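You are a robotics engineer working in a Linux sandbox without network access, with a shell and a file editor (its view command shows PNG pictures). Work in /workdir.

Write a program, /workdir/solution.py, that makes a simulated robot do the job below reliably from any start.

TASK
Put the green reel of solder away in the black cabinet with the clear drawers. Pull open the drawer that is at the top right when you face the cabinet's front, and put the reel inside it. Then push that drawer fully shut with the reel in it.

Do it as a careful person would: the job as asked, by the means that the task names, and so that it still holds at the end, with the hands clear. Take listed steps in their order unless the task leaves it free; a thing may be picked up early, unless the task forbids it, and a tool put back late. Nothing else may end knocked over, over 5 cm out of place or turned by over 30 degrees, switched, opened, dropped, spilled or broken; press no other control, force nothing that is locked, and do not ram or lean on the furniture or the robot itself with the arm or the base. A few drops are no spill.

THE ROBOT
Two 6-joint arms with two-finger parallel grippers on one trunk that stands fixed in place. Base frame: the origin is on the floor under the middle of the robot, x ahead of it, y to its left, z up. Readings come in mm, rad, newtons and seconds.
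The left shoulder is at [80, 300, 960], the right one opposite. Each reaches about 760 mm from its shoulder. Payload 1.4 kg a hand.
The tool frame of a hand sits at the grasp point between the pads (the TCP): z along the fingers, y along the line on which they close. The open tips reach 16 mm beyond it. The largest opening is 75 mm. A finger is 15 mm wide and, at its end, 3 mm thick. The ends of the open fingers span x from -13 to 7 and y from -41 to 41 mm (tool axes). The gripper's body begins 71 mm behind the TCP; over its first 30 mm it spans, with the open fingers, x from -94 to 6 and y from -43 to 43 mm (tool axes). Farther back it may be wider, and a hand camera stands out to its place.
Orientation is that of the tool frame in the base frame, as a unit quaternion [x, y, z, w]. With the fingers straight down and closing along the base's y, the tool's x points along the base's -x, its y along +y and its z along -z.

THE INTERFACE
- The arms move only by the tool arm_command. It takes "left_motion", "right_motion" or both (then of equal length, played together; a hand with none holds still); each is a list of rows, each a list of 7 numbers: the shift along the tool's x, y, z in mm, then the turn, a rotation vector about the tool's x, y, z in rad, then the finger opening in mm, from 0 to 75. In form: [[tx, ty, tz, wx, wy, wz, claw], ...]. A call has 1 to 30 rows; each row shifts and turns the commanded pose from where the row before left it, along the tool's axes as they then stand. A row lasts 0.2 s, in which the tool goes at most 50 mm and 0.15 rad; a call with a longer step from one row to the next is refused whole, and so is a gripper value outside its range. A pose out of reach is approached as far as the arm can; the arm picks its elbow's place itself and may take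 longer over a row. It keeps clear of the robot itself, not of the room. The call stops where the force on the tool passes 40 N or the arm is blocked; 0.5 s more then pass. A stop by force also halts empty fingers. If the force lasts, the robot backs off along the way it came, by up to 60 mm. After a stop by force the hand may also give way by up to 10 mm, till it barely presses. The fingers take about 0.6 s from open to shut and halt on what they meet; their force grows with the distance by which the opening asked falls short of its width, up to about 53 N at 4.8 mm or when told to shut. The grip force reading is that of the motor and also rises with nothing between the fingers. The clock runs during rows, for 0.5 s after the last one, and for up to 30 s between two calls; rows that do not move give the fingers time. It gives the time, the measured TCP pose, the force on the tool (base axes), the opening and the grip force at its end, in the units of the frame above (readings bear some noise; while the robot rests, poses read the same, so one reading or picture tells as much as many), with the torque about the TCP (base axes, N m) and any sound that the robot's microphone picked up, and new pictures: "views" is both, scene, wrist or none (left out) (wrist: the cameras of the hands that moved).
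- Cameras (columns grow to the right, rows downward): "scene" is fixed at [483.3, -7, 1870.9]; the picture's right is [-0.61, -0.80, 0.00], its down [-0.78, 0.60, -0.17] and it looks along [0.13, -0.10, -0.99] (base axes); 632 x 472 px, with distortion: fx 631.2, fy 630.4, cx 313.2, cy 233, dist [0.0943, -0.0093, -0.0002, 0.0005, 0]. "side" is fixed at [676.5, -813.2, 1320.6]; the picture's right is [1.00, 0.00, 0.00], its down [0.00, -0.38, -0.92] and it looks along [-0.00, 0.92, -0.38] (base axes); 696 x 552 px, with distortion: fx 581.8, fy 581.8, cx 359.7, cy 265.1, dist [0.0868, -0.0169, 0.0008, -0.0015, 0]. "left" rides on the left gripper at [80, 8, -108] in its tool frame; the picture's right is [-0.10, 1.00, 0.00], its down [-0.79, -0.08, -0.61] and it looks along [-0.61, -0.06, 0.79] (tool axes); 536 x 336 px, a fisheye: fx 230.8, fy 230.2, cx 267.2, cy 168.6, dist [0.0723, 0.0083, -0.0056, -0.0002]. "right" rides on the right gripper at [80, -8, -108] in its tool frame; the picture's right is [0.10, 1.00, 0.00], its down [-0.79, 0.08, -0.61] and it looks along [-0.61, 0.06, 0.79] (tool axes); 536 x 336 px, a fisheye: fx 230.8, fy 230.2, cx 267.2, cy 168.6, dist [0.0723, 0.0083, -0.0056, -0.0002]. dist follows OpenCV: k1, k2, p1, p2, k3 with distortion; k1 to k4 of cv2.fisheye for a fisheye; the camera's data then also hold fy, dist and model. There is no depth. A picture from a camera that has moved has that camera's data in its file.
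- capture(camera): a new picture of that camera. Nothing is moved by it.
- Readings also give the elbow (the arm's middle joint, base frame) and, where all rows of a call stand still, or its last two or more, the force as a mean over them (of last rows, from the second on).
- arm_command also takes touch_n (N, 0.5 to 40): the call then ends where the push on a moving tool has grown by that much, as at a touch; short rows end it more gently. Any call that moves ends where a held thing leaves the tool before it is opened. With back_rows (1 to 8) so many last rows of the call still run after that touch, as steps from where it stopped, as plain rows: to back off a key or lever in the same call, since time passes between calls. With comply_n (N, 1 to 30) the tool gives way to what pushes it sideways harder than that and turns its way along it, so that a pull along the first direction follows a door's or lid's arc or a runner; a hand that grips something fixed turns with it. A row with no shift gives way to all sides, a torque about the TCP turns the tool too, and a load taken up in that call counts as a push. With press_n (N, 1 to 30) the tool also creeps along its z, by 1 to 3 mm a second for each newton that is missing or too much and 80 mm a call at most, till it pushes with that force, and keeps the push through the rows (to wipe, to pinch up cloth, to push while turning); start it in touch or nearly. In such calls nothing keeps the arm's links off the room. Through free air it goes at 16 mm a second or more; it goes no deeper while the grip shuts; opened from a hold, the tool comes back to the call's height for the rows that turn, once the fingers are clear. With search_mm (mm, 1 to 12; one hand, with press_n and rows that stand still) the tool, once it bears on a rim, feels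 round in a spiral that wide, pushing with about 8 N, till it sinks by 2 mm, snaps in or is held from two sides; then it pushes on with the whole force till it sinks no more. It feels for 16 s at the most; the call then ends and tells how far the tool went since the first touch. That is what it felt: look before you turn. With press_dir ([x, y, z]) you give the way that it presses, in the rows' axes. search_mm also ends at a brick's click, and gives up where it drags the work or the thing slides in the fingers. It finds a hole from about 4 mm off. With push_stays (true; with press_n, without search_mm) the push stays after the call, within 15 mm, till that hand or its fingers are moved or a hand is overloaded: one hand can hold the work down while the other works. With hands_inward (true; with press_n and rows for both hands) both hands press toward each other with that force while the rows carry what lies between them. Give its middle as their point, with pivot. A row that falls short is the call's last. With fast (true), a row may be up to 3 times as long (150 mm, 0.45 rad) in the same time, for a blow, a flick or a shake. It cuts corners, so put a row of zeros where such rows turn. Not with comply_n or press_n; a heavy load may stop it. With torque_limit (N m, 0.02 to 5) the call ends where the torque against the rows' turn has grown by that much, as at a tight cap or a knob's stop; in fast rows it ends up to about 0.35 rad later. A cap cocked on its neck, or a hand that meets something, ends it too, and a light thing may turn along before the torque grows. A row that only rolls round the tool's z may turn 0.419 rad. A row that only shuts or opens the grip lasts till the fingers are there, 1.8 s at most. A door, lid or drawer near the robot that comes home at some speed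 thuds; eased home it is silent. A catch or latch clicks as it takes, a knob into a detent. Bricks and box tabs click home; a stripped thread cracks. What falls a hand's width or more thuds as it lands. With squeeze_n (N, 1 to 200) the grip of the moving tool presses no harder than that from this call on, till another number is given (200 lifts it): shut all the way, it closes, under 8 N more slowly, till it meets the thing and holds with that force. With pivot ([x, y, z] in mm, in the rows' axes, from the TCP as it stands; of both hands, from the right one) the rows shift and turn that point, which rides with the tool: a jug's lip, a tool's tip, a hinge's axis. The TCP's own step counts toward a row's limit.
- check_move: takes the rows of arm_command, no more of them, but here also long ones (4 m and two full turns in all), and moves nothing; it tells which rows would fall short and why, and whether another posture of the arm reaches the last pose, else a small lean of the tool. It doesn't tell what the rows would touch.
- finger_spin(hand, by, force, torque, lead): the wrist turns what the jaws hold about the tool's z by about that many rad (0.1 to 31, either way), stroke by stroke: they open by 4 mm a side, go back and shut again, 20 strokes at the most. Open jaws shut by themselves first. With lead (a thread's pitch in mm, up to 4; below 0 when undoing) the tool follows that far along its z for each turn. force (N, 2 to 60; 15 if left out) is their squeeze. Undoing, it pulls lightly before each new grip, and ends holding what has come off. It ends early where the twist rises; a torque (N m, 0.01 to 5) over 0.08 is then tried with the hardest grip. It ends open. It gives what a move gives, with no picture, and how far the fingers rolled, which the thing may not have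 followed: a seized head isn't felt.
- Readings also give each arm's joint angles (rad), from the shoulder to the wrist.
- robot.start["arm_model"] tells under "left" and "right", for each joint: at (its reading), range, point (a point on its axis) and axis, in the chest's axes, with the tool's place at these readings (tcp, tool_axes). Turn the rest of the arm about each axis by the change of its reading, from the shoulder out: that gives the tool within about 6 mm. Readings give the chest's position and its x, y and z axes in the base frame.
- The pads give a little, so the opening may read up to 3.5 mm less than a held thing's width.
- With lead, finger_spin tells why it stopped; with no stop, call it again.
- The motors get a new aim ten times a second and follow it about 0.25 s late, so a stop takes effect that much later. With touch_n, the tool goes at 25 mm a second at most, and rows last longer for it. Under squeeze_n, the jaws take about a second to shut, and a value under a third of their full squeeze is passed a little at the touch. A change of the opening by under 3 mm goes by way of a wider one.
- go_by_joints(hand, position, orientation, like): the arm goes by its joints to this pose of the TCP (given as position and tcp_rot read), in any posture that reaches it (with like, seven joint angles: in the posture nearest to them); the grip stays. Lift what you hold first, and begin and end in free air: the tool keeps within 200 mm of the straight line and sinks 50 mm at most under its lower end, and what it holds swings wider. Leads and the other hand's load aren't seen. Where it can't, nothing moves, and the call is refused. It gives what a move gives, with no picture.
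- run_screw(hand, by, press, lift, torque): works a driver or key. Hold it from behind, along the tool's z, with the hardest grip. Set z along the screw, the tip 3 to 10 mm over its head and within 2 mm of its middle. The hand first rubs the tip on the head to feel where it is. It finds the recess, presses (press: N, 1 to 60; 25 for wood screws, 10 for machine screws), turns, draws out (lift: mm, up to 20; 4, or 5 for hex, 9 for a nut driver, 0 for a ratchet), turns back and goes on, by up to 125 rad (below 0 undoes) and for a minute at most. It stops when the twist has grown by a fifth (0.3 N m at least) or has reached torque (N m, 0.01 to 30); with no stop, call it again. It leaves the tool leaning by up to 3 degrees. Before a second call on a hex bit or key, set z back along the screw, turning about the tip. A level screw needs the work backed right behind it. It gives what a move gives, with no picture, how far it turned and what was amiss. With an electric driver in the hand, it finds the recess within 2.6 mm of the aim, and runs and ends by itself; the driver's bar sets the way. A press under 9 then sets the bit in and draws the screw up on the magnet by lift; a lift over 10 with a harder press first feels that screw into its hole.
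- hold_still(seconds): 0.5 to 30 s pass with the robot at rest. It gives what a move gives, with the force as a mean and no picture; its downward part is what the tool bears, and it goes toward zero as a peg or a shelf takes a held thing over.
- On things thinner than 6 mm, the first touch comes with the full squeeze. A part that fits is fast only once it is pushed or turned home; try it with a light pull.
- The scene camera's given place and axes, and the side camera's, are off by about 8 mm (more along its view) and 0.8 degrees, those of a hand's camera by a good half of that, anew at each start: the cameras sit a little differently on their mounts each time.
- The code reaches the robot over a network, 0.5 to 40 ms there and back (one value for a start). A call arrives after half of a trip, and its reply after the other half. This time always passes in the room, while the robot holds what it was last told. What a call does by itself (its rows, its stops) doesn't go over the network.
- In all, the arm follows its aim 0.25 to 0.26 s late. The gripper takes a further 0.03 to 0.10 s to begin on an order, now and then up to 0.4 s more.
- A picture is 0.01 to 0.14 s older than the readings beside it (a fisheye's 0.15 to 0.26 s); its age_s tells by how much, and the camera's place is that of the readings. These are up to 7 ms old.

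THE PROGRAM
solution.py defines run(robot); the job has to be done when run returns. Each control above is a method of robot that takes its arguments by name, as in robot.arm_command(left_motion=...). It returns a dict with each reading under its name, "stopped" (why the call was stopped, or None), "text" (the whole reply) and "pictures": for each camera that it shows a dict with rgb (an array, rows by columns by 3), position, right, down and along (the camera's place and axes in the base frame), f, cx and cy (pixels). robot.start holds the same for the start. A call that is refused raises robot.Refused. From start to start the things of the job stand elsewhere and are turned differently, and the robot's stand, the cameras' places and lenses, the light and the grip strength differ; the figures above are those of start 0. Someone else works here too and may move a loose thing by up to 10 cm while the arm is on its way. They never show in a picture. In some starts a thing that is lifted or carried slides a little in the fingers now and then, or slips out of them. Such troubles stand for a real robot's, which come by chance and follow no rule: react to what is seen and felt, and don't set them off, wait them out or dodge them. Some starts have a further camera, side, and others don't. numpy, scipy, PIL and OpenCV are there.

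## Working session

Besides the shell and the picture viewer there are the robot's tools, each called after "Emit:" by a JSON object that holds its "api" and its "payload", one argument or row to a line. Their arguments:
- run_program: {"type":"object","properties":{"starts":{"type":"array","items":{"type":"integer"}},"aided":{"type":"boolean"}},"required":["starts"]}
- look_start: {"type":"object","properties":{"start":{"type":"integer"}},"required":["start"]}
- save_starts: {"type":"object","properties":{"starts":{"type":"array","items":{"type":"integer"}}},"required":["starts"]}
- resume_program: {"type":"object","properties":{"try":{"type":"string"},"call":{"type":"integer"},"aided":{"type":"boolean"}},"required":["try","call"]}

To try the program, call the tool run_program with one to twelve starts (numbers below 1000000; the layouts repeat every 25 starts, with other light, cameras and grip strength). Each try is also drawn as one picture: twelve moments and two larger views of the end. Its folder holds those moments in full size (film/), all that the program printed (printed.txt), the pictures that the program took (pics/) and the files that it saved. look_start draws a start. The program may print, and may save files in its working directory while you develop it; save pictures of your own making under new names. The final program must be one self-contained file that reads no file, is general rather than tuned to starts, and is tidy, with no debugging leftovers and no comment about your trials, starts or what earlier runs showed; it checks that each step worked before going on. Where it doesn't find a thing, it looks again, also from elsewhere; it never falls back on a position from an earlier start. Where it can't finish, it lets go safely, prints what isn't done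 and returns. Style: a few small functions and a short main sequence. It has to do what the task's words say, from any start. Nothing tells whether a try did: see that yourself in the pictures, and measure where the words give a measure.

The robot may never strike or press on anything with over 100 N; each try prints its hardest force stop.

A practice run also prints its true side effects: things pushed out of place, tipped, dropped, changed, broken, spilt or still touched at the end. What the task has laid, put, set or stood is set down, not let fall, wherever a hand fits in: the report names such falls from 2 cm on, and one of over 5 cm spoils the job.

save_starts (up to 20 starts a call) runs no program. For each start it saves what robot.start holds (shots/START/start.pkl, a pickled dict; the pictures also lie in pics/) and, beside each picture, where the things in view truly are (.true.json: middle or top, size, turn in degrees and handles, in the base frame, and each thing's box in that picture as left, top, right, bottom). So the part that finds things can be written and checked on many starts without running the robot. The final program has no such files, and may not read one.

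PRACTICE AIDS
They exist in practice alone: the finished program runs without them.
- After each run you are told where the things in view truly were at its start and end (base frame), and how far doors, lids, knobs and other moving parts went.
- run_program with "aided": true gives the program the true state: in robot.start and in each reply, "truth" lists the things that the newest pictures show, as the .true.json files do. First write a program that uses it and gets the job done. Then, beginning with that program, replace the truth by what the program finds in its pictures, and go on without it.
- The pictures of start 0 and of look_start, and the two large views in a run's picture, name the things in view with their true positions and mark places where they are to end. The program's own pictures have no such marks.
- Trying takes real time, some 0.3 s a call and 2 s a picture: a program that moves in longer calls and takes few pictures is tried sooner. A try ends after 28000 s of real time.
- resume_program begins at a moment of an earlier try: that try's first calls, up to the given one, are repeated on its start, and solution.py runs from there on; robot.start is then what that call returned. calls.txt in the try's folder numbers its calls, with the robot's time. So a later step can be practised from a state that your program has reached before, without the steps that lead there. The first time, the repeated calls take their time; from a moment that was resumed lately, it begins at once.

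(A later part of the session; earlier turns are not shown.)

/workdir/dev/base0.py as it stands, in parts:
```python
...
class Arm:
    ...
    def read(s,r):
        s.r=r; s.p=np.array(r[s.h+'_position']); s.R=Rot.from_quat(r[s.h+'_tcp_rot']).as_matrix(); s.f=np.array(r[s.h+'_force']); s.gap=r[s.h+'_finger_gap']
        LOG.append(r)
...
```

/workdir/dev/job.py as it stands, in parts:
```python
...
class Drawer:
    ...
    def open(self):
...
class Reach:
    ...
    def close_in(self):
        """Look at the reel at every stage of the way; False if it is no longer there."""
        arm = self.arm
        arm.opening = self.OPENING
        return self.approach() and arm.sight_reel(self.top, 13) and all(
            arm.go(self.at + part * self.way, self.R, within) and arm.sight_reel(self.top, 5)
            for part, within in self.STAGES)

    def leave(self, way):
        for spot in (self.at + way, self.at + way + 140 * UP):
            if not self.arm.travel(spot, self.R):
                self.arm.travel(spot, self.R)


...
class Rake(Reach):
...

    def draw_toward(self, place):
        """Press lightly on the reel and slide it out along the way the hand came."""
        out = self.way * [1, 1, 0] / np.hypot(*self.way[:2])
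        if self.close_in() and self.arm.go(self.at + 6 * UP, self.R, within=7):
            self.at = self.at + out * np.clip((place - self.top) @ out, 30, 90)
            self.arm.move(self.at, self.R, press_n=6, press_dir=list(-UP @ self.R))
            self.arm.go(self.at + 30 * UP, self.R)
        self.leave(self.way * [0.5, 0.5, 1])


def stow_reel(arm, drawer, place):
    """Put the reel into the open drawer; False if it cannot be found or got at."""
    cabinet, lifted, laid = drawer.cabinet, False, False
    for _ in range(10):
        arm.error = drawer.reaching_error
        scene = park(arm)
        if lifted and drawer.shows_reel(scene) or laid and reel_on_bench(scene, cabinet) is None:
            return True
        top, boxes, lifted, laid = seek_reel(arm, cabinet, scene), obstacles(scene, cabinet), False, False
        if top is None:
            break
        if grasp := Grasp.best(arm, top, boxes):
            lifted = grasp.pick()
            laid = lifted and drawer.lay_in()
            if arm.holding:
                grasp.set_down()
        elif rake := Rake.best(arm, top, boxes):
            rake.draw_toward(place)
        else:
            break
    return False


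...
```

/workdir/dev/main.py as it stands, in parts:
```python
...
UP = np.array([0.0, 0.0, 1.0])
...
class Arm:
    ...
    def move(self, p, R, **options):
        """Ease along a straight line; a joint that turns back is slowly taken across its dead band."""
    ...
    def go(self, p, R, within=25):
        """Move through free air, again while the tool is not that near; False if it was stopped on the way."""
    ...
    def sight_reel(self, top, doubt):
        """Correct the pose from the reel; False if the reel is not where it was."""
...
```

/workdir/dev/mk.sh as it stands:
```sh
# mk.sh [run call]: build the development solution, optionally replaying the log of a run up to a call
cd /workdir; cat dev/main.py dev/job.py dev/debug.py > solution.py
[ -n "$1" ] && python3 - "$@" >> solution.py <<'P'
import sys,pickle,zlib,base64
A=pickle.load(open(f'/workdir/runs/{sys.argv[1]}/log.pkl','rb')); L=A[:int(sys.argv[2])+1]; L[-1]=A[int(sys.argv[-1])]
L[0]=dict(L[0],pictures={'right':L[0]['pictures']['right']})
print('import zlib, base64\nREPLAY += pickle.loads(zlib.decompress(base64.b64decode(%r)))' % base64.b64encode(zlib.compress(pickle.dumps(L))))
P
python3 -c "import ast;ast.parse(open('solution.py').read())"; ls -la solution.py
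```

```bash
cd /workdir && cat dev/debug.py; cat dev/brief.sh; ls; ls tries 2>/dev/null | tail -20
```

```text
import pickle, builtins, time
OUT = open('out.txt', 'w')
def print(*a): builtins.print(*a, file=OUT, flush=True)
LOG = []; REPLAY = []
np.set_printoptions(precision=1, suppress=True, linewidth=220)
def truth(r, name):
    return next((t for t in r.get('truth', []) if t['name'] == name), None)
def true_cabinet(robot):
    t = truth(robot.start, 'top right small parts cabinet drawer')
    yaw = np.degrees(np.arctan2(-t['axis'][1], -t['axis'][0])); axes = turn(np.radians(yaw) * UP)
    return np.array(t['handles'][0]) + axes @ [10, 0, -5.5], axes, yaw
class Spy:
    def __init__(s, robot):
        s.r = robot; s.last = s.start = REPLAY[0] if REPLAY else robot.start; s.Refused = robot.Refused; LOG.append(s.start)
    def __getattr__(s, name):
        f = getattr(s.r, name)
        def call(**kw):
            if len(LOG) < len(REPLAY):
                r = REPLAY[len(LOG)]; assert r['call'] == name, (len(LOG), name)
            else: r = f(**kw)
            LOG.append(dict(r, call=name, kw=kw))
            if name != 'capture': s.last = r
            return r
        return call
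def _wrap(cls, name, after):
    old = getattr(cls, name)
    def new(self, *a, **k):
        out = old(self, *a, **k); after(self, out, a, k); return out
    setattr(cls, name, new)
def angles(R): return np.array([np.degrees(np.arctan2(R[1, 2], R[0, 2])), np.degrees(np.arccos(-R[2, 2]))])
def _send(h, ok, a, k):
    r = h.robot.last; d = truth(r, 'top right small parts cabinet drawer'); e = truth(r, 'solder reel')
    print(f' t{r["time"]:.1f}', 'p', h.p, angles(h.R).round(), f'e{np.degrees(h.joints[2]):.0f}', 'miss', h.p - getattr(h, 'goal', h.p), 'lag', np.degrees(h.command - h.joints), 'f', np.round(r['right_force']), 'gap', h.gap,
          '|', d and d['now'], e and (np.array(e['centre'], int).tolist(), e['tilt']), *[l for l in r['text'].split('\n') if 'heard' in l or 'reach' in l], r['stopped'] or '')
_wrap(Arm, 'send', _send)
_move = Arm.move
def _m(h, p, R, *a, **k):
    h.goal = p
    return _move(h, p, R, *a, **k)
Arm.move = _m
def _view(h, v, a, k): LOG[-1].update(view=(v.p, v.R), hand=(h.p, h.R), read=h.read, gap=h.gap, t=h.robot.last['time'], mount=h.mount, truth=h.robot.last.get('truth'))
_wrap(Arm, 'view', _view)
def _fix(name):
    def f(h, out, a, k):
        first = (a[0].origin, a[0].yaw) if name == 'locate' else a[0]
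        LOG[-1].update(kind=name, args=(first, 0), after=(h.p + h.R @ h.mount[0], h.R @ h.mount[1]))
        print(name, len(LOG) - 1, bool(out), round(FITS[-1][1], 2), max(round(f[1], 2) for f in FITS[-6:]), 'shift', h.p - LOG[-1]['hand'][0], 'offset', h.error[0], 'twist', np.degrees(Rotation.from_matrix(h.error[1]).as_rotvec()), 'p', h.p)
    return f
_wrap(Arm, 'locate', _fix('locate')); _wrap(Arm, 'sight_reel', _fix('reel'))
_run = run
def run(robot):
    try: _run(Spy(robot))
    finally: pickle.dump(LOG, open('log.pkl', 'wb'))
def true_local(robot, name):
    if 'truth' not in robot.start: return None
    O, A, yaw = true_cabinet(robot); e = truth(robot.last, name)
    return e and ((np.array(e['centre']) - O) @ A, e['tilt'])
FITS = []
_fe = fit_edges
def fit_edges(*a):
    FITS.append(_fe(*a)); return FITS[-1]

def _wrapf(name, after):
    old = globals()[name]
    def new(*a, **k):
        out = old(*a, **k); after(out, a); return out
    globals()[name] = new
CAB = []
def _cab(c, a):
    CAB.append(c); print('CABINET', c.origin, round(c.yaw, 1), 'truth' in a[0].robot.start and true_cabinet(a[0].robot)[::2], a[0].error[0], np.degrees(Rotation.from_matrix(a[0].error[1]).as_rotvec()), [round(float(f[1]), 2) for f in FITS[-12:]])
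_wrapf('find_cabinet', _cab)
_wrapf('seek_reel', lambda top, a: print('FOUND', top is not None and a[1].local(top), 'true', true_local(a[0].robot, 'solder reel')))
_best = Reach.best.__func__
def _b(cls, *a):
    g = _best(cls, *a); print('PLAN', cls.__name__, g and (angles(g.R), round(np.degrees(np.arctan2(g.R[2, 1], -g.R[2, 0]))), g.way, round(g.room(g.way)), round(np.degrees(g.arm.elbow(g.at, g.R))))); return g
Reach.best = classmethod(_b)
_wrap(Rake, 'draw_toward', lambda d, ok, a, k: print('RAKED', true_local(d.arm.robot, 'solder reel')))
_wrapf('stow_reel', lambda ok, a: print('STOWED', ok, true_local(a[0].robot, 'solder reel')))
_wrap(Drawer, 'pull', lambda d, ok, a, k: print('PULLED', ok, 'touch', d.cabinet.local(d.shut_at)))
_wrap(Drawer, 'push', lambda d, ok, a, k: print('PUSHED', ok))
_wrap(Drawer, 'lay_in', lambda d, ok, a, k: print('LAID', ok))
_wrap(Drawer, 'shows_reel', lambda d, ok, a, k: ok and print('SHOWS', ok))
_wrap(Grasp, 'pick', lambda d, ok, a, k: print('PICKED', ok))
_wrap(Arm, 'feel', lambda h, ok, a, k: print('FELT', ok, CAB[0].local(h.p + h.R @ GRIP_POINT), angles(h.R), f'e{np.degrees(h.joints[2]):.0f}', h.holding and true_local(h.robot, 'solder reel')))
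_wrap(Drawer, 'sticks_out', lambda d, ok, a, k: print('STICKS', ok))
for d in runs/$1_*; do echo "== $d"; grep -E "${2:-^[A-Z]|False|heard|stop}" $d/out.txt | cut -c1-${3:-200}; done
dev
pics
runs
shots
solution.py
start0
tab.py
```

```bash
cd /workdir && cp dev/main.py dev/main_025.py && cp dev/job.py dev/job_025.py && python3 - <<'P'
s=open('dev/job.py').read()
old=s[s.index("    def draw_toward(self, place):"):s.index("def stow_reel(")]
new='''    def draw_toward(self, place):
        """Press lightly on the reel and slide it toward a place, and a little toward the robot."""
        arm = self.arm
        slide = (place - self.top + 20 * self.way / np.hypot(*self.way[:2])) * [1, 1, 0]
        slide *= np.clip(np.linalg.norm(slide), 35, 75) / np.linalg.norm(slide)
        if self.close_in() and arm.go(self.at + 6 * UP, self.R, within=7):
            self.at = self.at + slide
            arm.move(self.at, self.R, press_n=5, press_dir=list(-UP @ self.R))
            arm.move(arm.p + 75 * UP, self.R)
        self.leave(self.way)


'''
s=s.replace(old,new)
s=s.replace("arm.sight_reel(self.top, 13)","arm.sight_reel(self.top, 16)")
open('dev/job.py','w').write(s)
P
sh dev/mk.sh 024_start24 25 37
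```

```text
-rw-r--r-- 1 agent agent 2409871 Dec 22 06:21 solution.py
```

Emit:
{"api": "resume_program", "payload": {
  "try": "024_start24",
  "call": 37,
  "aided": true
}}

```text
start 24: the program ran to its end; ended at 434 s after 105 calls; force stops 0; side effects: none; picture: runs/026_start24/film.png
truly, at the start (base frame, mm): top right small parts cabinet drawer middle [860.0, -73.0, 925.0], slid to 0.0 (shut 0.0, open 125.0); solder reel middle [687.0, -187.0, 754.0], turned 178.0 degrees; tester's TEST key middle [474.0, 357.0, 764.0], slid to -0.0 (shut 0.0, open 2.0); cell tester's contact clip middle [465.0, 383.0, 770.0], turned to -0.0 degrees (shut 0.0, open 100.0); cell tester middle [495.0, 380.0, 754.0], turned -96.0 degrees; pencil middle [270.0, 250.0, 744.0], turned -90.0 degrees; steel parts dish middle [520.0, 200.0, 761.0], turned -90.0 degrees; rechargeable cell middle [488.0, 475.0, 742.0], turned -66.0 degrees; rechargeable cell middle [529.0, 448.0, 742.0], turned -116.0 degrees; insulating tape middle [445.0, 90.0, 749.0], turned -90.0 degrees; small circuit board middle [450.0, 520.0, 744.0], turned -83.0 degrees; cross screwdriver middle [660.0, 330.0, 755.0], turned -6.0 degrees; cell charger's contact clip middle [600.0, 475.0, 770.0], turned to -0.0 degrees (shut 0.0, open 100.0); small circuit board middle [542.0, 518.0, 744.0], turned -89.0 degrees; pliers middle [658.0, 178.0, 748.0], turned -81.0 degrees; parts bin middle [540.0, -50.0, 802.0], turned -90.0 degrees
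truly, at the end (base frame, mm): top right small parts cabinet drawer middle [860.0, -73.0, 925.0], slid to -0.0 (shut 0.0, open 125.0); solder reel middle [839.0, -73.0, 920.0], turned 125.0 degrees; tester's TEST key middle [474.0, 357.0, 764.0], slid to -0.0 (shut 0.0, open 2.0); cell tester's contact clip middle [465.0, 383.0, 770.0], turned to -0.0 degrees (shut 0.0, open 100.0); cell tester middle [495.0, 380.0, 754.0], turned -96.0 degrees; pencil middle [270.0, 250.0, 744.0], turned -90.0 degrees; steel parts dish middle [520.0, 200.0, 761.0], turned -90.0 degrees; rechargeable cell middle [488.0, 475.0, 742.0], turned -66.0 degrees; rechargeable cell middle [529.0, 448.0, 742.0], turned -116.0 degrees; insulating tape middle [445.0, 90.0, 749.0], turned -90.0 degrees; small circuit board middle [450.0, 520.0, 744.0], turned -83.0 degrees; cross screwdriver middle [660.0, 330.0, 755.0], turned -6.0 degrees; cell charger's contact clip middle [600.0, 475.0, 770.0], turned to -0.0 degrees (shut 0.0, open 100.0); small circuit board middle [542.0, 518.0, 744.0], turned -89.0 degrees; pliers middle [658.0, 178.0, 748.0], turned -81.0 degrees; cell charger middle [641.0, 475.0, 757.0], turned -90.0 degrees
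truly, parts that move: top right small parts cabinet drawer slides from 0 (shut) to 125 (open) mm: 0 at the start, 0 to 124.8 on the way, -0 at the end; tester's TEST key slides from 0 (shut) to 2 (open) mm: -0 at the start, -0 to -0 on the way, -0 at the end; cell tester's contact clip turns from 0 (shut) to 100 (open) degrees: -0 at the start, -0 to -0 on the way, -0 at the end; cell charger's contact clip turns from 0 (shut) to 100 (open) degrees: -0 at the start, -0 to -0 on the way, -0 at the end; middle right small parts cabinet drawer slides from 0 (shut) to 125 (open) mm: 0 at the start, 0 to 0 on the way, 0 at the end; bottom right small parts cabinet drawer slides from 0 (shut) to 125 (open) mm: 0 at the start, 0 to 0 on the way, 0 at the end; top third small parts cabinet drawer slides from 0 (shut) to 125 (open) mm: 0 at the start, 0 to 0 on the way, 0 at the end; middle third small parts cabinet drawer slides from 0 (shut) to 125 (open) mm: 0 at the start, 0 to 0 on the way, 0 at the end
```

```bash
cd /workdir && sh dev/brief.sh 026 '^(FOUND|PLAN|RAKED|PU|LAID|PICK|STOW|STICK|Not|Done)|stop|False'; grep -n -B16 -A1 RAKED runs/026_start24/out.txt | cut -c1-220; sh dev/mk.sh 024_start13 25 37
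```

```text
== runs/026_start24
FOUND [ -99.3 -107.  -167.5] true (array([-100. , -114. , -181.5]), 0)
 t43.3 p [747.1 -48.8 935.8] [24. 90.] e53 miss [-5.3  0.3  0.7] lag [0. 0. 0. 0. 0. 0.] f [ 8.  3. -1.] gap 43.9 | 0.0 ([687, -187, 754], 0) stopped in row 6 (right hand): the force on the tool chang
FELT True [-24.    2.7   6. ] [24.1 90.1] e53 False
FELT True [-151.2    3.7    5.5] [24.6 89.7] e102 False
PULLED True touch [-29.5   0.3   6. ]
FOUND [ -87.4  -38.  -167.5] true (array([ -80. ,  -34. , -181.5]), 0)
PLAN Grasp None
PLAN Rake (array([48.7, 63. ]), 60, array([ -92.4, -105.2,  135. ]), 7, 38)
reel 33 False 0.75 0.84 shift [0. 0. 0.] offset [-23.9  11.1  19.6] twist [-0.1  1.3  0.7] p [ 637.9 -153.1  839.1]
RAKED (array([ -80. ,  -34. , -181.5]), 0)
FOUND [ -87.4  -35.  -167.5] true (array([ -80. ,  -34. , -181.5]), 0)
PLAN Grasp None
PLAN Rake (array([49., 63.]), 60, array([ -91.9, -105.6,  135. ]), 6, 37)
RAKED (array([ -94. ,  -87. , -181.5]), 0)
FOUND [-108.3  -86.1 -167.5] true (array([ -94. ,  -87. , -181.5]), 0)
PLAN Grasp (array([55.2, 52. ]), 0, array([ -79.9, -115. ,  135. ]), 2, 40)
reel 64 False 0.27 0.96 shift [0. 0. 0.] offset [-32.   18.6   3.5] twist [ 0.4 -3.9  0.8] p [ 670.4 -138.7  762.5]
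PICKED False
FOUND [-114.3  -83.1 -167.5] true (array([ -99. ,  -86. , -181.5]), 0)
PLAN Grasp None
PLAN Rake (array([30.6, 56. ]), 30, array([-120.5,  -71.3,  135. ]), 28, 73)
RAKED (array([ -99. ,  -88. , -181.5]), 0)
FOUND [-111.3  -86.1 -167.5] true (array([ -99. ,  -88. , -181.5]), 0)
PLAN Grasp (array([55.3, 52. ]), 0, array([ -79.8, -115.1,  135. ]), 2, 43)
PICKED True
LAID True
STOWED True (array([-70. ,   0. , -15.5]), 0)
 t415.3 p [758.4 -47.5 937.8] [24. 90.] e45 miss [-5.7  0.4  0.4] lag [0. 0. 0. 0. 0. 0.] f [-4. -2.  1.] gap 43.5 | -0.0 ([839, -73, 920], 0) stopped in row 7 (right hand): the force on the tool chan
FELT True [-12.7   4.    8.5] [23.7 90.3] e45 False
PUSHED True
STICKS False
Done: the reel is in the top right drawer, and the drawer is shut.
23- t62.2 p [620.  -47.7 935.1] [25. 90.] e102 miss [6.6 0.8 0. ] lag [ 0.1 -0.2  0.4 -0.5  0.2  0.1] f [ 3.  2. -0.] gap 74.6 | 124.8 ([687, -187, 754], 0) 
24- t65.4 p [584.6 -49.8 933.3] [24. 90.] e112 miss [-2.  -1.1 -1.5] lag [ 0.2 -0.5  0.1 -1.1  0.5  0.1] f [ 4.  2. -2.] gap 74.6 | 124.8 ([687, -187, 754], 0) 
25- t69.6 p [ 585.4  -49.9 1040.2] [24. 90.] e109 miss [-1.2 -1.2  0.9] lag [ 0.1 -0.7 -0.8  1.2 -0.1 -0.1] f [ 0. -0. -2.] gap 74.6 | 124.8 ([687, -187, 754], 0) 
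26-PULLED True touch [-29.5   0.3   6. ]
27- t111.9 p [ 429.4 -399.1 1046.2] [ 0. 50.] e103 miss [-0.6  0.9  1.2] lag [-0.3  1.  -0.3  0.1 -0.3  0.3] f [ 3. -1.  1.] gap 69.3 | 124.8 ([707, -107, 754], 0) 
28- t124.7 p [ 526.4 -201.  1041. ] [10. 30.] e41 miss [-3.1 -0.8  1.7] lag [-0.2  2.  -2.3  1.1 -0.9  0.1] f [-2. -1. -1.] gap 69.2 | 124.8 ([707, -107, 754], 0) 
29-FOUND [ -87.4  -38.  -167.5] true (array([ -80. ,  -34. , -181.5]), 0)
30-PLAN Grasp None
31-PLAN Rake (array([48.7, 63. ]), 60, array([ -92.4, -105.2,  135. ]), 7, 38)
32- t131.9 p [ 589.3 -204.3 1049.6] [48. 63.] e59 miss [-1.9  0.6  4.3] lag [-0.2  0.1  0.1 -0.4 -0.5  0. ] f [10. -1.  3.] gap 0.0 | 124.8 ([707, -107, 754], 0) 
33- t136.6 p [ 590.9 -203.9  901.1] [49. 63.] e82 miss [-0.3  1.  -4.2] lag [-0.2  0.1  0.5 -0.2 -0.  -0.3] f [ 0. -0.  2.] gap 0.0 | 124.8 ([707, -107, 754], 0) 
34-reel 31 True 0.84 0.84 shift [ -7.8 -19.1  14.5] offset [-23.9  11.1  19.6] twist [-0.1  1.3  0.7] p [ 583.1 -223.1  915.6]
35- t141.1 p [ 637.9 -153.1  839.1] [49. 63.] e70 miss [ 0.5 -0.7  1.3] lag [ 0.3  0.8 -0.1 -0.9  0.4  0.4] f [-7. -0.  2.] gap 0.0 | 124.8 ([707, -107, 754], 0) 
36-reel 33 False 0.75 0.84 shift [0. 0. 0.] offset [-23.9  11.1  19.6] twist [-0.1  1.3  0.7] p [ 637.9 -153.1  839.1]
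37- t145.2 p [ 591.9 -203.5  901.2] [48. 63.] e86 miss [ 0.6  1.5 -4.1] lag [-0.4 -1.2  0.1  1.2 -0.6 -0.5] f [ 6.  1. -2.] gap 0.0 | 124.8 ([707, -107, 754], 0) 
38- t149.9 p [ 589.9 -204.8 1045.8] [49. 63.] e67 miss [-1.4  0.2  0.5] lag [-0.1 -0.5 -0.7  0.3 -0.4 -0.4] f [ 0.  1. -2.] gap 0.0 | 124.8 ([707, -107, 754], 0) 
39:RAKED (array([ -80. ,  -34. , -181.5]), 0)
40- t155.8 p [ 430.1 -401.4 1046.9] [ 0. 51.] e103 miss [ 0.1 -1.4  1.9] lag [ 0.4 -0.3 -0.   0.5  1.  -0.1] f [ 3. -2.  1.] gap 70.2 | 124.8 ([707, -107, 754], 0) 
41- t161.5 p [ 528.3 -200.7 1035.1] [12. 29.] e41 miss [-1.2 -0.5 -4.2] lag [ 0.1  1.5 -2.5  1.5  0.1  0.5] f [-6. -2. -3.] gap 70.2 | 124.8 ([707, -107, 754], 0) 
42-FOUND [ -87.4  -35.  -167.5] true (array([ -80. ,  -34. , -181.5]), 0)
43-PLAN Grasp None
44-PLAN Rake (array([49., 63.]), 60, array([ -91.9, -105.6,  135. ]), 6, 37)
45- t169.1 p [ 591.2 -201.4 1049.8] [49. 63.] e58 miss [-0.5  0.9  4.5] lag [-0.2 -0.5  0.9 -0.9 -0.5  0.2] f [ 7. -2.  3.] gap 0.0 | 124.8 ([707, -107, 754], 0) 
46- t173.8 p [ 592.5 -202.   902.1] [49. 63.] e81 miss [ 0.8  0.3 -3.2] lag [-0.1  0.2  0.5 -0.1  0.  -0.2] f [ 2. -0.  2.] gap 0.0 | 124.8 ([707, -107, 754], 0) 
47-reel 42 True 0.82 0.84 shift [ -9.1 -17.2  15.9] offset [-25.2  13.1  21. ] twist [-0.2  1.3  0.7] p [ 583.4 -219.2  918. ]
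48- t178.3 p [ 637.6 -150.1  838.7] [49. 63.] e69 miss [-0.1 -0.5  0.9] lag [ 0.2  0.7  0.1 -1.5  0.3  0. ] f [-5. -1.  1.] gap 0.0 | 124.8 ([707, -107, 754], 0) 
49-reel 44 True 0.7 0.84 shift [-10.7   2.2 -10.6] offset [-35.9  15.3  10.5] twist [-1.4 -2.6  0.8] p [ 626.9 -147.9  828.2]
50- t182.1 p [ 664.5 -121.9  800.3] [48. 63.] e41 miss [ 1.  -1.9  0.3] lag [ 0.2  1.2 -1.4  1.4 -0.   0.1] f [-5. -1.  1.] gap 0.0 | 124.8 ([707, -107, 754], 0) 
51-reel 46 True 0.65 0.84 shift [ 3.2 -0.3 -5. ] offset [-32.7  15.1   5.5] twist [ 0.2 -2.8  0.7] p [ 667.7 -122.1  795.3]
52- t185.4 p [685.1 -94.4 776.6] [45. 66.] e29 miss [1.4 2.3 0.3] lag [-0.1  0.9 -1.4  1.5  0.2  0.2] f [ 1. -0. -0.] gap 0.0 | 124.8 ([707, -107, 754], 0) 
53- t189.2 p [ 674.  -157.   772.8] [50. 67.] e34 miss [11.1 11.8  2.5] lag [-0.7 -4.9  6.1  4.4  2.  -1.7] f [-3.  2.  4.] gap 0.0 | 124.8 ([700, -156, 754], 0) 
54- t193.1 p [ 656.1 -166.9  796.3] [49. 57.] e34 miss [-17.9  -9.9 -51.5] lag [-0.1 -5.1 -1.   4.4  0.2 -0.2] f [ 3.  0. -2.] gap 0.0 | 124.8 ([693, -160, 754], 0) 
55- t197.9 p [ 565.6 -273.6  899.4] [49. 62.] e79 miss [-5.4  0.8 -5.9] lag [-0.3 -4.8 -2.9  5.9 -0.8 -0.4] f [ 2. -0. -1.] gap 0.0 | 124.8 ([693, -160, 754], 0) 
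56- t202.6 p [ 569.4 -275.5 1048. ] [49. 63.] e50 miss [-1.6 -1.1  2.7] lag [ 0.1  1.5 -1.2  1.  -0.   0.3] f [-7.  2. -2.] gap 0.0 | 124.8 ([693, -160, 754], 0) 
57:RAKED (array([ -94. ,  -87. , -181.5]), 0)
58- t208.3 p [ 431.3 -399.1 1046.8] [ 1. 50.] e102 miss [1.3 0.9 1.8] lag [-0.1 -0.9  0.8 -0.5  0.7 -0.2] f [ 2. -0.  0.] gap 69.7 | 124.8 ([693, -160, 754], 0) 
--
76- t259.3 p [ 532.1 -204.1 1036.6] [11. 30.] e39 miss [ 2.6 -3.9 -2.7] lag [ 0.5  0.1 -0.   0.5  0.1  0.1] f [-4. -1. -2.] gap 69.7 | 124.8 ([688, -159, 754], 0) 
77-FOUND [-114.3  -83.1 -167.5] true (array([ -99. ,  -86. , -181.5]), 0)
78-PLAN Grasp None
79-PLAN Rake (array([30.6, 56. ]), 30, array([-120.5,  -71.3,  135. ]), 28, 73)
80- t265.8 p [ 533.2 -208.3 1049.4] [31. 56.] e85 miss [-0.2  2.6  1.1] lag [-0.5 -0.4  0.1 -0.1 -0.5 -0. ] f [4. 0. 1.] gap 0.0 | 124.8 ([688, -159, 754], 0) 
81- t270.5 p [ 533.8 -211.2  907.3] [31. 56.] e108 miss [ 0.4 -0.3 -1. ] lag [ 0.1  0.4  0.8 -0.7  0.1 -0.2] f [-1.  0.  3.] gap 0.0 | 124.8 ([688, -159, 754], 0) 
82-reel 74 True 0.95 0.96 shift [-23.7  -7.2  16. ] offset [-39.8  23.1  21.1] twist [-0.7 -1.5  0.7] p [ 510.1 -218.4  923.3]
83- t275.0 p [ 595.2 -175.9  844. ] [30. 56.] e88 miss [ 1.5 -0.6  3.2] lag [ 0.2  1.  -0.3 -0.5  0.1  0.1] f [-3. -1.  2.] gap 0.0 | 124.8 ([688, -159, 754], 0) 
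84-reel 76 True 0.91 0.96 shift [  4.5   0.3 -11.6] offset [-35.3  23.4   9.6] twist [-1.4 -1.9  0.7] p [ 599.7 -175.6  832.5]
85- t278.6 p [ 626.1 -155.3  802.3] [31. 56.] e77 miss [-1.3  0.  -0.8] lag [-0.   0.8 -0.7  0.4  0.2  0.1] f [-6. -0.  1.] gap 0.0 | 124.8 ([688, -159, 754], 0) 
86-reel 78 True 0.95 0.95 shift [ 0.9 -1.2 -3.1] offset [-34.3  22.2   6.5] twist [ 0.5 -1.9  0.7] p [ 627.1 -156.5  799.2]
87- t281.9 p [ 653.3 -139.4  779.7] [31. 56.] e64 miss [-0.7  0.3  0.4] lag [ 0.2  0.9 -0.7  0.7  0.5 -0.2] f [-7. -1.  3.] gap 0.0 | 124.8 ([688, -159, 754], 0) 
88- t285.1 p [ 663.4 -172.6  759. ] [30. 59.] e65 miss [ 11.7   2.  -14.3] lag [-0.2 -4.3  1.6  5.8 -0.1 -0.6] f [ 1. -0.  3.] gap 0.0 | 124.8 ([688, -161, 754], 0) 
89- t288.9 p [ 644.5 -173.9  806.2] [32. 52.] e63 miss [-18.9  -1.3 -27.8] lag [-0.1 -4.2 -4.   7.3 -0.2 -0.2] f [ 1. -0. -2.] gap 0.0 | 124.8 ([688, -161, 754], 0) 
90- t293.8 p [ 527.8 -244.   904.9] [30. 56.] e105 miss [-3.4  1.9 -3.4] lag [-0.5 -3.8 -4.5  8.3 -1.  -0.2] f [ 4.  0. -1.] gap 0.0 | 124.8 ([688, -161, 754], 0) 
91- t298.4 p [ 530.9 -247.2 1047.2] [31. 56.] e80 miss [-0.3 -1.3 -1.1] lag [ 0.1  0.8 -1.   0.9  0.2 -0.2] f [-5.  1. -3.] gap 0.0 | 124.8 ([688, -161, 754], 0) 
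92:RAKED (array([ -99. ,  -88. , -181.5]), 0)
93- t303.7 p [ 430.4 -400.1 1047.5] [ 0. 50.] e102 miss [ 0.4 -0.1  2.5] lag [ 0.1 -0.6  0.7 -0.3  0.4 -0.2] f [ 3. -0.  2.] gap 70.2 | 124.8 ([688, -161, 754], 0) 
-rw-r--r-- 1 agent agent 2304663 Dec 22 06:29 solution.py
```

Emit:
{"api": "resume_program", "payload": {
  "try": "024_start13",
  "call": 37,
  "aided": true
}}

```text
start 13: the program ran to its end; ended at 880 s after 256 calls; force stops 2, the hardest at 44 N; side effects: done bin was pushed out of place; solder reel was dropped, not set down; picture: runs/027_start13/film.png
truly, at the start (base frame, mm): top right small parts cabinet drawer middle [860.0, -73.0, 925.0], slid to 0.0 (shut 0.0, open 125.0); solder reel middle [669.0, -181.0, 754.0], turned 168.0 degrees; top right small parts cabinet drawer inside top [862.0, -73.0, 906.0], turned -90.0 degrees; tester's TEST key middle [474.0, 357.0, 764.0], slid to -0.0 (shut 0.0, open 2.0); cell tester's contact clip middle [465.0, 383.0, 770.0], turned to -0.0 degrees (shut 0.0, open 100.0); cell tester middle [495.0, 380.0, 754.0], turned -96.0 degrees; pencil middle [270.0, 250.0, 744.0], turned -90.0 degrees; steel parts dish middle [520.0, 200.0, 761.0], turned -90.0 degrees; rechargeable cell middle [488.0, 475.0, 742.0], turned -66.0 degrees; rechargeable cell middle [529.0, 448.0, 742.0], turned -116.0 degrees; insulating tape middle [445.0, 90.0, 749.0], turned -90.0 degrees; small circuit board middle [450.0, 520.0, 744.0], turned -83.0 degrees; cross screwdriver middle [660.0, 330.0, 755.0], turned -6.0 degrees; cell charger's contact clip middle [600.0, 475.0, 770.0], turned to -0.0 degrees (shut 0.0, open 100.0); small circuit board middle [542.0, 518.0, 744.0], turned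 -89.0 degrees; pliers middle [658.0, 178.0, 748.0], turned -81.0 degrees
truly, at the end (base frame, mm): top right small parts cabinet drawer middle [860.0, -73.0, 925.0], slid to -0.0 (shut 0.0, open 125.0); solder reel middle [753.0, -51.0, 767.0], turned -103.0 degrees; tester's TEST key middle [474.0, 357.0, 764.0], slid to -0.0 (shut 0.0, open 2.0); cell tester's contact clip middle [465.0, 383.0, 770.0], turned to -0.0 degrees (shut 0.0, open 100.0); cell tester middle [495.0, 380.0, 754.0], turned -96.0 degrees; pencil middle [270.0, 250.0, 744.0], turned -90.0 degrees; steel parts dish middle [520.0, 200.0, 761.0], turned -90.0 degrees; rechargeable cell middle [488.0, 475.0, 742.0], turned -66.0 degrees; rechargeable cell middle [529.0, 448.0, 742.0], turned -116.0 degrees; insulating tape middle [445.0, 90.0, 749.0], turned -90.0 degrees; small circuit board middle [450.0, 520.0, 744.0], turned -83.0 degrees; cross screwdriver middle [660.0, 330.0, 755.0], turned -6.0 degrees; cell charger's contact clip middle [600.0, 475.0, 770.0], turned to -0.0 degrees (shut 0.0, open 100.0); small circuit board middle [542.0, 518.0, 744.0], turned -89.0 degrees; pliers middle [658.0, 178.0, 748.0], turned -81.0 degrees; cell charger middle [641.0, 475.0, 757.0], turned -90.0 degrees
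truly, parts that move: top right small parts cabinet drawer slides from 0 (shut) to 125 (open) mm: 0 at the start, 0 to 124.8 on the way, -0 at the end; tester's TEST key slides from 0 (shut) to 2 (open) mm: -0 at the start, -0 to -0 on the way, -0 at the end; cell tester's contact clip turns from 0 (shut) to 100 (open) degrees: -0 at the start, -0 to -0 on the way, -0 at the end; cell charger's contact clip turns from 0 (shut) to 100 (open) degrees: -0 at the start, -0 to -0 on the way, -0 at the end; top third small parts cabinet drawer slides from 0 (shut) to 125 (open) mm: 0 at the start, 0 to 0 on the way, 0 at the end; middle right small parts cabinet drawer slides from 0 (shut) to 125 (open) mm: 0 at the start, 0 to 0 on the way, 0 at the end; middle third small parts cabinet drawer slides from 0 (shut) to 125 (open) mm: 0 at the start, 0 to 0 on the way, 0 at the end; bottom right small parts cabinet drawer slides from 0 (shut) to 125 (open) mm: 0 at the start, 0 to 0 on the way, 0 at the end
```

```bash
cd /workdir && sh dev/brief.sh 027 '^(FOUND|PLAN|RAKED|PU|LAID|PICK|STOW|STICK|Not|Done)|stop|False|heard' 220; sed -n 27,75p runs/027_start13/out.txt | cut -c1-200
```

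```text
== runs/027_start13
FOUND [-117.9 -107.2 -167.5] true (array([-118. , -108. , -181.5]), 0)
 t43.3 p [747.2 -82.1 946.3] [21. 90.] e50 miss [-4.9  0.5 -1.5] lag [0. 0. 0. 0. 0. 0.] f [1. 1. 0.] gap 44.1 | 0.0 ([669, -181, 754], 0) stopped in row 7 (right hand): the force on the tool changed by as much as was as
FELT True [-23.    3.5   6. ] [21.4 90. ] e50 False
FELT True [-149.5    1.8    7.3] [21.6 89.7] e101 False
PULLED True touch [-28.6   1.3   6. ]
FOUND [ -46.8  -55.  -167.5] true (array([ -46. ,  -52. , -181.5]), 0)
PLAN Grasp None
PLAN Rake (array([33.6, 56. ]), -30, array([-116.6,  -77.5,  135. ]), -13, 40)
RAKED (array([ -46. ,  -52. , -181.5]), 0)
FOUND [ -46.9  -52.  -167.5] true (array([ -46. ,  -52. , -181.5]), 0)
PLAN Grasp None
PLAN Rake (array([53.9, 63. ]), -60, array([ -82.5, -113.1,  135. ]), 6, 48)
RAKED (array([-103. ,  -89. , -181.5]), 0)
FOUND [-103.3  -86.  -167.5] true (array([-103. ,  -89. , -181.5]), 0)
PLAN Grasp (array([47.2, 52. ]), 0, array([ -95.1, -102.7,  135. ]), 6, 49)
PICKED True
LAID False
FOUND [-114.8 -113.1 -167.5] true (array([-115. , -117. , -181.5]), 0)
PLAN Grasp (array([49.9, 52. ]), 0, array([ -90.1, -107.2,  135. ]), 28, 54)
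PICKED True
 t442.6 p [702.3 -80.3 972.5] [ 2. 66.] e39 miss [0.1 1.4 6.3] lag [-0.2 -0.6  1.6 -1.6 -0.2  0. ] f [-0.  0.  0.] gap 58.7 | 33.3 ([658, -79, 754], 180) heard: thud 
LAID True
FOUND [-128.7   -5.4 -167.5] true (array([-129. ,   -6. , -181.5]), 180)
PLAN Grasp None
PLAN Rake (array([54.9, 63. ]), 60, array([ -80.4, -114.6,  135. ]), 5, 54)
RAKED None
FOUND [-133.7  -65.5 -167.5] true None
PLAN Grasp (array([59.8, 52. ]), 0, array([ -70.5, -120.9,  135. ]), 2, 52)
 t528.5 p [ 638.1 -148.1  889.1] [60. 56.] e45 miss [ -0.5   2.9 -21.6] lag [0. 0. 0. 0. 0. 0.] f [4. 0. 0.] gap 19.8 | 33.3 ([652, -135, 754], 180) stopped in row 16 (right hand): the held thing left the tool; the comma
PICKED False
FOUND [-133.8  -59.5 -167.5] true (array([-135. ,  -62. , -181.5]), 180)
PLAN Grasp (array([65.3, 52. ]), 0, array([ -58.5, -127.2,  135. ]), 0, 41)
PICKED True
 t604.0 p [703.  -80.5 978.1] [ 2. 66.] e36 miss [0.8 0.9 5.7] lag [0. 0. 0. 0. 0. 0.] f [-1.  0. -0.] gap 59.3 | 28.1 ([689, -80, 754], 0) right hand out of reach, approached as far as the arm can: row 1 (row 1: the arm
LAID True
FOUND [ -98.6   -7.9 -167.5] true (array([ -98. ,   -7. , -181.5]), 0)
PLAN Grasp None
PLAN Rake (array([48.8, 63. ]), 60, array([ -92.2, -105.3,  135. ]), 4, 45)
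RAKED (array([-128. ,  -68. , -181.5]), 0)
FOUND [-127.7  -65.4 -167.5] true (array([-128. ,  -68. , -181.5]), 0)
PLAN Grasp (array([49.6, 47. ]), 0, array([-71.3, -83.8, 135. ]), 3, 52)
PICKED True
FELT False [-62.3   6.4  -1.4] [ 2.3 66.7] e42 (array([-67. ,  -3. , -17.5]), 19)
 t816.8 p [718.5 -81.7 985.3] [ 2. 69.] e28 miss [2.7 0.3 6.2] lag [0. 0. 0. 0. 0. 0.] f [-0.  0. -0.] gap 58.4 | 40.2 ([735, -64, 770], 103) right hand out of reach, approached as far as the arm can: row 1 (row 1: the a
LAID True
STOWED True (array([ -34. ,   22. , -168.5]), 90)
 t853.6 p [753.2 -80.7 947.3] [21. 90.] e45 miss [0.  0.  0.6] lag [-0.2  0.6  0.2 -0.   0.  -0.4] f [-5. -1.  1.] gap 44.8 | 0.0 ([753, -51, 767], 90) heard: click 
 t857.9 p [757.8 -81.  946. ] [19. 91.] e41 miss [-6.3 -0.1 -0.7] lag [0. 0. 0. 0. 0. 0.] f [-2.  0.  0.] gap 44.8 | -0.0 ([753, -51, 767], 90) stopped in row 7 (right hand): the force on the tool passed its limit at 40 
FELT True [-12.9   6.6   3.2] [20.1 90.4] e41 False
 t867.1 p [754.8 -78.1 941.8] [22. 90.] e44 miss [169.    2.6  -4.2] lag [0. 0. 0. 0. 0. 0.] f [-3. -2.  2.] gap 66.2 | -0.0 ([753, -51, 767], 90) stopped in row 8 (right hand): the force on the tool passed its limit at 
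PUSHED True
STICKS False
Done: the reel is in the top right drawer, and the drawer is shut.
 t112.1 p [ 430.4 -399.8 1045.8] [ 1. 51.] e108 miss [0.4 0.2 0.8] lag [ 0.2  1.1 -0.8  1.1  0.7  0.5] f [3. 0. 2.] gap 69.9 | 124.8 ([741, -125, 754], 0) 
FOUND [ -46.8  -55.  -167.5] true (array([ -46. ,  -52. , -181.5]), 0)
PLAN Grasp None
PLAN Rake (array([33.6, 56. ]), -30, array([-116.6,  -77.5,  135. ]), -13, 40)
 t127.3 p [ 607.6 -225.6 1060.1] [32. 55.] e67 miss [ 6.6 -6.1  0.5] lag [ 0.3 -0.8  2.2 -0.8 -1.9 -0.1] f [-6. -1. -2.] gap 0.0 | 124.8 ([741, -125, 754], 0) 
 t131.9 p [ 602.5 -220.6  920.4] [33. 56.] e94 miss [ 1.5 -1.1  0.8] lag [ 0.   0.5  0.9 -0.8 -0.5  0.5] f [-1. -1.  2.] gap 0.0 | 124.8 ([741, -125, 754], 0) 
reel 29 True 0.84 0.84 shift [-1.  -9.4 17.4] offset [-18.1  -9.4  34.8] twist [-3.7 -0.8 -0. ] p [ 601.5 -229.9  937.8]
 t136.2 p [ 659.4 -180.2  853.9] [34. 56.] e78 miss [0.  0.5 1.9] lag [ 0.2  1.  -0.4 -0.9  0.6  0.6] f [-5. -2.  1.] gap 0.0 | 124.8 ([741, -125, 754], 0) 
reel 31 True 0.91 0.91 shift [ -3.7  -5.4 -11.6] offset [-21.8 -14.8  23.2] twist [-2.6 -2.1 -0.1] p [ 655.7 -185.6  842.3]
 t139.9 p [ 696.6 -164.8  819.8] [33. 57.] e58 miss [ 4.6 -5.8  5.6] lag [ 0.6  1.1 -0.8  1.5 -0.1 -0.5] f [-11.  -3.   3.] gap 0.0 | 104.8 ([741, -125, 754], 0) 
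 t142.5 p [ 696.4 -164.6  819.6] [33. 57.] e57 miss [ 4.4 -5.6  5.4] lag [ 0.6  0.8  0.2  0.4 -0.4 -0.7] f [-4. -3.  2.] gap 0.0 | 103.7 ([741, -125, 754], 0) 
reel 34 True 0.93 0.93 shift [ 0.6 -2.6 -4.1] offset [-21.2 -17.4  19.1] twist [-1.5 -3.  -0.2] p [ 697.  -167.2  815.5]
 t146.0 p [ 733.1 -168.6  806.8] [29. 58.] e28 miss [ 15.5 -26.7  16.3] lag [ 2.1  1.6 -0.   2.2 -1.7 -0.6] f [ 8. -5.  4.] gap 0.0 | 67.0 ([741, -125, 754], 0) 
 t149.2 p [ 691. -109.  763.] [39. 52.] e32 miss [-26.6  32.9 -27.5] lag [-2.7  0.5 -3.3 -0.6  1.7  1.1] f [-2. -2.  2.] gap 0.0 | 62.0 ([741, -125, 754], 0) 
 t152.8 p [ 717.8 -133.5  793.9] [35. 56.] e27 miss [0.2 8.4 3.4] lag [-0.6 -0.   1.5 -1.   0.8  0.3] f [5. 1. 0.] gap 0.0 | 62.0 ([741, -125, 754], 0) 
 t156.6 p [ 660.7 -178.   759.3] [33. 59.] e75 miss [  4.5   6.9 -25.2] lag [-0.6 -4.6 -0.7  8.  -0.1  0.1] f [-10.   0.   4.] gap 0.0 | 62.0 ([741, -125, 754], 0) 
 t160.4 p [ 646.4 -185.1  812.5] [34. 53.] e75 miss [-14.3  -7.1 -21.8] lag [-0.1 -4.9 -4.4  8.9  0.1 -0.1] f [ 3.  1. -2.] gap 0.0 | 62.0 ([741, -125, 754], 0) 
 t165.3 p [ 529.4 -263.2  907.9] [34. 55.] e113 miss [-10.2  -0.7 -11.6] lag [-0.3 -4.5 -6.3 10.3 -0.6 -0.7] f [ 4. -0. -1.] gap 0.0 | 62.0 ([741, -125, 754], 0) 
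 t169.9 p [ 540.7 -262.3 1059.4] [34. 56.] e87 miss [ 1.1  0.2 -0.1] lag [ 0.2  0.3 -0.5  0.9  0.2 -0.1] f [-3.  0. -2.] gap 0.0 | 62.0 ([741, -125, 754], 0) 
RAKED (array([ -46. ,  -52. , -181.5]), 0)
 t175.6 p [ 429.2 -400.4 1047. ] [-0. 50.] e108 miss [-0.8 -0.4  2. ] lag [-0.1 -0.4  0.5  0.3  0.3  0.4] f [ 4. -3.  3.] gap 69.7 | 62.0 ([741, -125, 754], 0) 
FOUND [ -46.9  -52.  -167.5] true (array([ -46. ,  -52. , -181.5]), 0)
PLAN Grasp None
PLAN Rake (array([53.9, 63. ]), -60, array([ -82.5, -113.1,  135. ]), 6, 48)
 t184.7 p [ 635.1 -260.4 1056.4] [53. 63.] e60 miss [ 0.9 -4.2 -0.1] lag [ 0.4  0.8 -0.5  0.8 -0.8 -0.8] f [-7.  1. -1.] gap 0.1 | 62.0 ([741, -125, 754], 0) 
 t189.3 p [ 635.1 -255.   917.5] [54. 63.] e83 miss [0.9 1.2 1. ] lag [ 0.1  0.5  0.5 -0.3  0.2  0.2] f [ 0. -1.  1.] gap 0.1 | 62.0 ([741, -125, 754], 0) 
reel 46 True 0.86 0.93 shift [  0.  -12.4  17.6] offset [-17.1 -12.4  34.9] twist [-3.5 -1.2 -0.1] p [ 635.1 -267.3  935. ]
 t193.7 p [ 675.4 -200.2  849.1] [54. 63.] e75 miss [-0.1 -0.6  0.1] lag [ 0.2  0.9 -0.2 -1.   0.5  0.9] f [-6. -1.  1.] gap 0.1 | 62.0 ([741, -125, 754], 0) 
reel 48 True 0.95 0.95 shift [ -5.4  -3.4 -10. ] offset [-22.4 -15.8  24.9] twist [-2.4 -2.5 -0.1] p [ 670.1 -203.6  839.1]
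 t197.4 p [ 699.6 -167.1  812.4] [54. 63.] e58 miss [0.9 0.8 1.3] lag [ 0.1  0.6 -0.2  0.6  0.4 -0.3] f [-7. -1.  2.] gap 0.1 | 62.0 ([741, -125, 754], 0) 
reel 50 True 0.93 0.95 shift [-0.3  0.4 -4.6] offset [-22.8 -15.5  20.3] twist [-1.3 -3.7 -0.1] p [ 699.2 -166.8  807.8]
 t200.7 p [ 716.8 -143.2  787.4] [54. 63.] e38 miss [ 0.1 -0.1 -0. ] lag [ 0.2  0.4  0.4 -0.3  0.4  0.1] f [-10.  -2.   4.] gap 0.1 | 62.0 ([741, -125, 754], 0) 
 t204.5 p [ 679.7 -178.2  781.7] [52. 69.] e72 miss [20.5 13.   0.3] lag [-1.1 -5.8  3.3 10.7  0.4  0.4] f [2. 2. 4.] gap 0.1 | 62.0 ([705, -155, 754], 0) 
 t208.3 p [ 642.1 -187.5  804.7] [56. 57.] e73 miss [-37.6  -9.3 -52. ] lag [-0.5 -5.5 -4.7  9.6 -0.2 -0.2] f [-0. -0. -2.] gap 0.1 | 62.0 ([684, -162, 754], 0) 
 t213.1 p [ 565.9 -302.9  909.3] [54. 62.] e100 miss [-10.8   1.4  -7.1] lag [-0.8 -4.2 -7.2 11.1 -1.3 -0.9] f [ 1.  0. -2.] gap 0.1 | 62.0 ([684, -162, 754], 0) 
 t217.8 p [ 576.5 -305.8 1058.1] [54. 63.] e75 miss [-0.2 -1.5  1.7] lag [ 0.1  0.9 -0.7  0.8  0.1  0.4] f [-1.  1. -0.] gap 0.1 | 62.0 ([684, -162, 754], 0) 
RAKED (array([-103. ,  -89. , -181.5]), 0)
 t224.2 p [ 429.3 -399.  1049. ] [ 0. 51.] e108 miss [-0.7  1.   4. ] lag [-0.  -0.1 -0.5  0.5  0.6  0.2] f [-1.  0. -2.] gap 69.9 | 62.0 ([684, -162, 754], 0) 
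FOUND [-103.3  -86.  -167.5] true (array([-103. ,  -89. , -181.5]), 0)
PLAN Grasp (array([47.2, 52. ]), 0, array([ -95.1, -102.7,  135. ]), 6, 49)
 t231.2 p [ 572.1 -277.4 1047.9] [47. 52.] e53 miss [-0.6 -3.2 -2.8] lag [ 0.3  0.8 -1.2  0.9 -0.3 -0.6] f [-2.  0.  0.] gap 69.9 | 62.0 ([684, -162, 754], 0) 
 t235.6 p [ 573.7 -274.2  912.1] [47. 52.] e83 miss [1.  0.  1.4] lag [ 0.2  1.   0.2  0.1  0.1 -0.2] f [-0. -1.  2.] gap 69.9 | 62.0 ([684, -162, 754], 0) 
reel 60 True 0.88 0.95 shift [ -4.6 -14.3  11.7] offset [-21.7 -14.3  29. ] twist [-2.  -1.8 -0.1] p [ 569.1 -288.4  923.7]
 t239.9 p [ 620.2 -222.4  844.6] [47. 52.] e72 miss [-0.   0.4  1.5] lag [ 0.   0.8 -0.  -1.2  0.1  0.7] f [-5. -1.  1.] gap 69.9 | 62.0 ([684, -162, 754], 0) 
reel 62 True 0.77 0.95 shift [ 1.1  2.1 -9.6] offset [-20.6 -12.3  19.4] twist [-1.  -1.9 -0.1] p [ 621.3 -220.4  835. ]
 t243.7 p [ 648.9 -189.5  799. ] [48. 52.] e58 miss [-1.7  0.5 -1. ] lag [ 0.1  0.8 -0.7  0.3  0.6 -0.2] f [-6. -1.  2.] gap 69.9 | 62.0 ([684, -162, 754], 0) 
reel 64 True 0.77 0.95 shift [-0.3  2.  -3.5] offset [-20.9 -10.3  15.9] twist [-1.6 -4.4 -0.1] p [ 648.6 -187.5  795.5]
 t247.0 p [ 670.6 -171.3  778.4] [47. 52.] e38 miss [2.8 0.1 2.7] lag [0.1 0.4 0.9 0.1 0.2 0.4] f [-2. -2.  2.] gap 69.9 | 62.0 ([684, -162, 754], 0) 
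reel 66 True 0.82 0.95 shift [-0.  -1.1 -0.7] offset [-20.9 -11.4  15.1] twist [ 0.2 -3.6 -0.1] p [ 670.6 -172.4  777.6]
```

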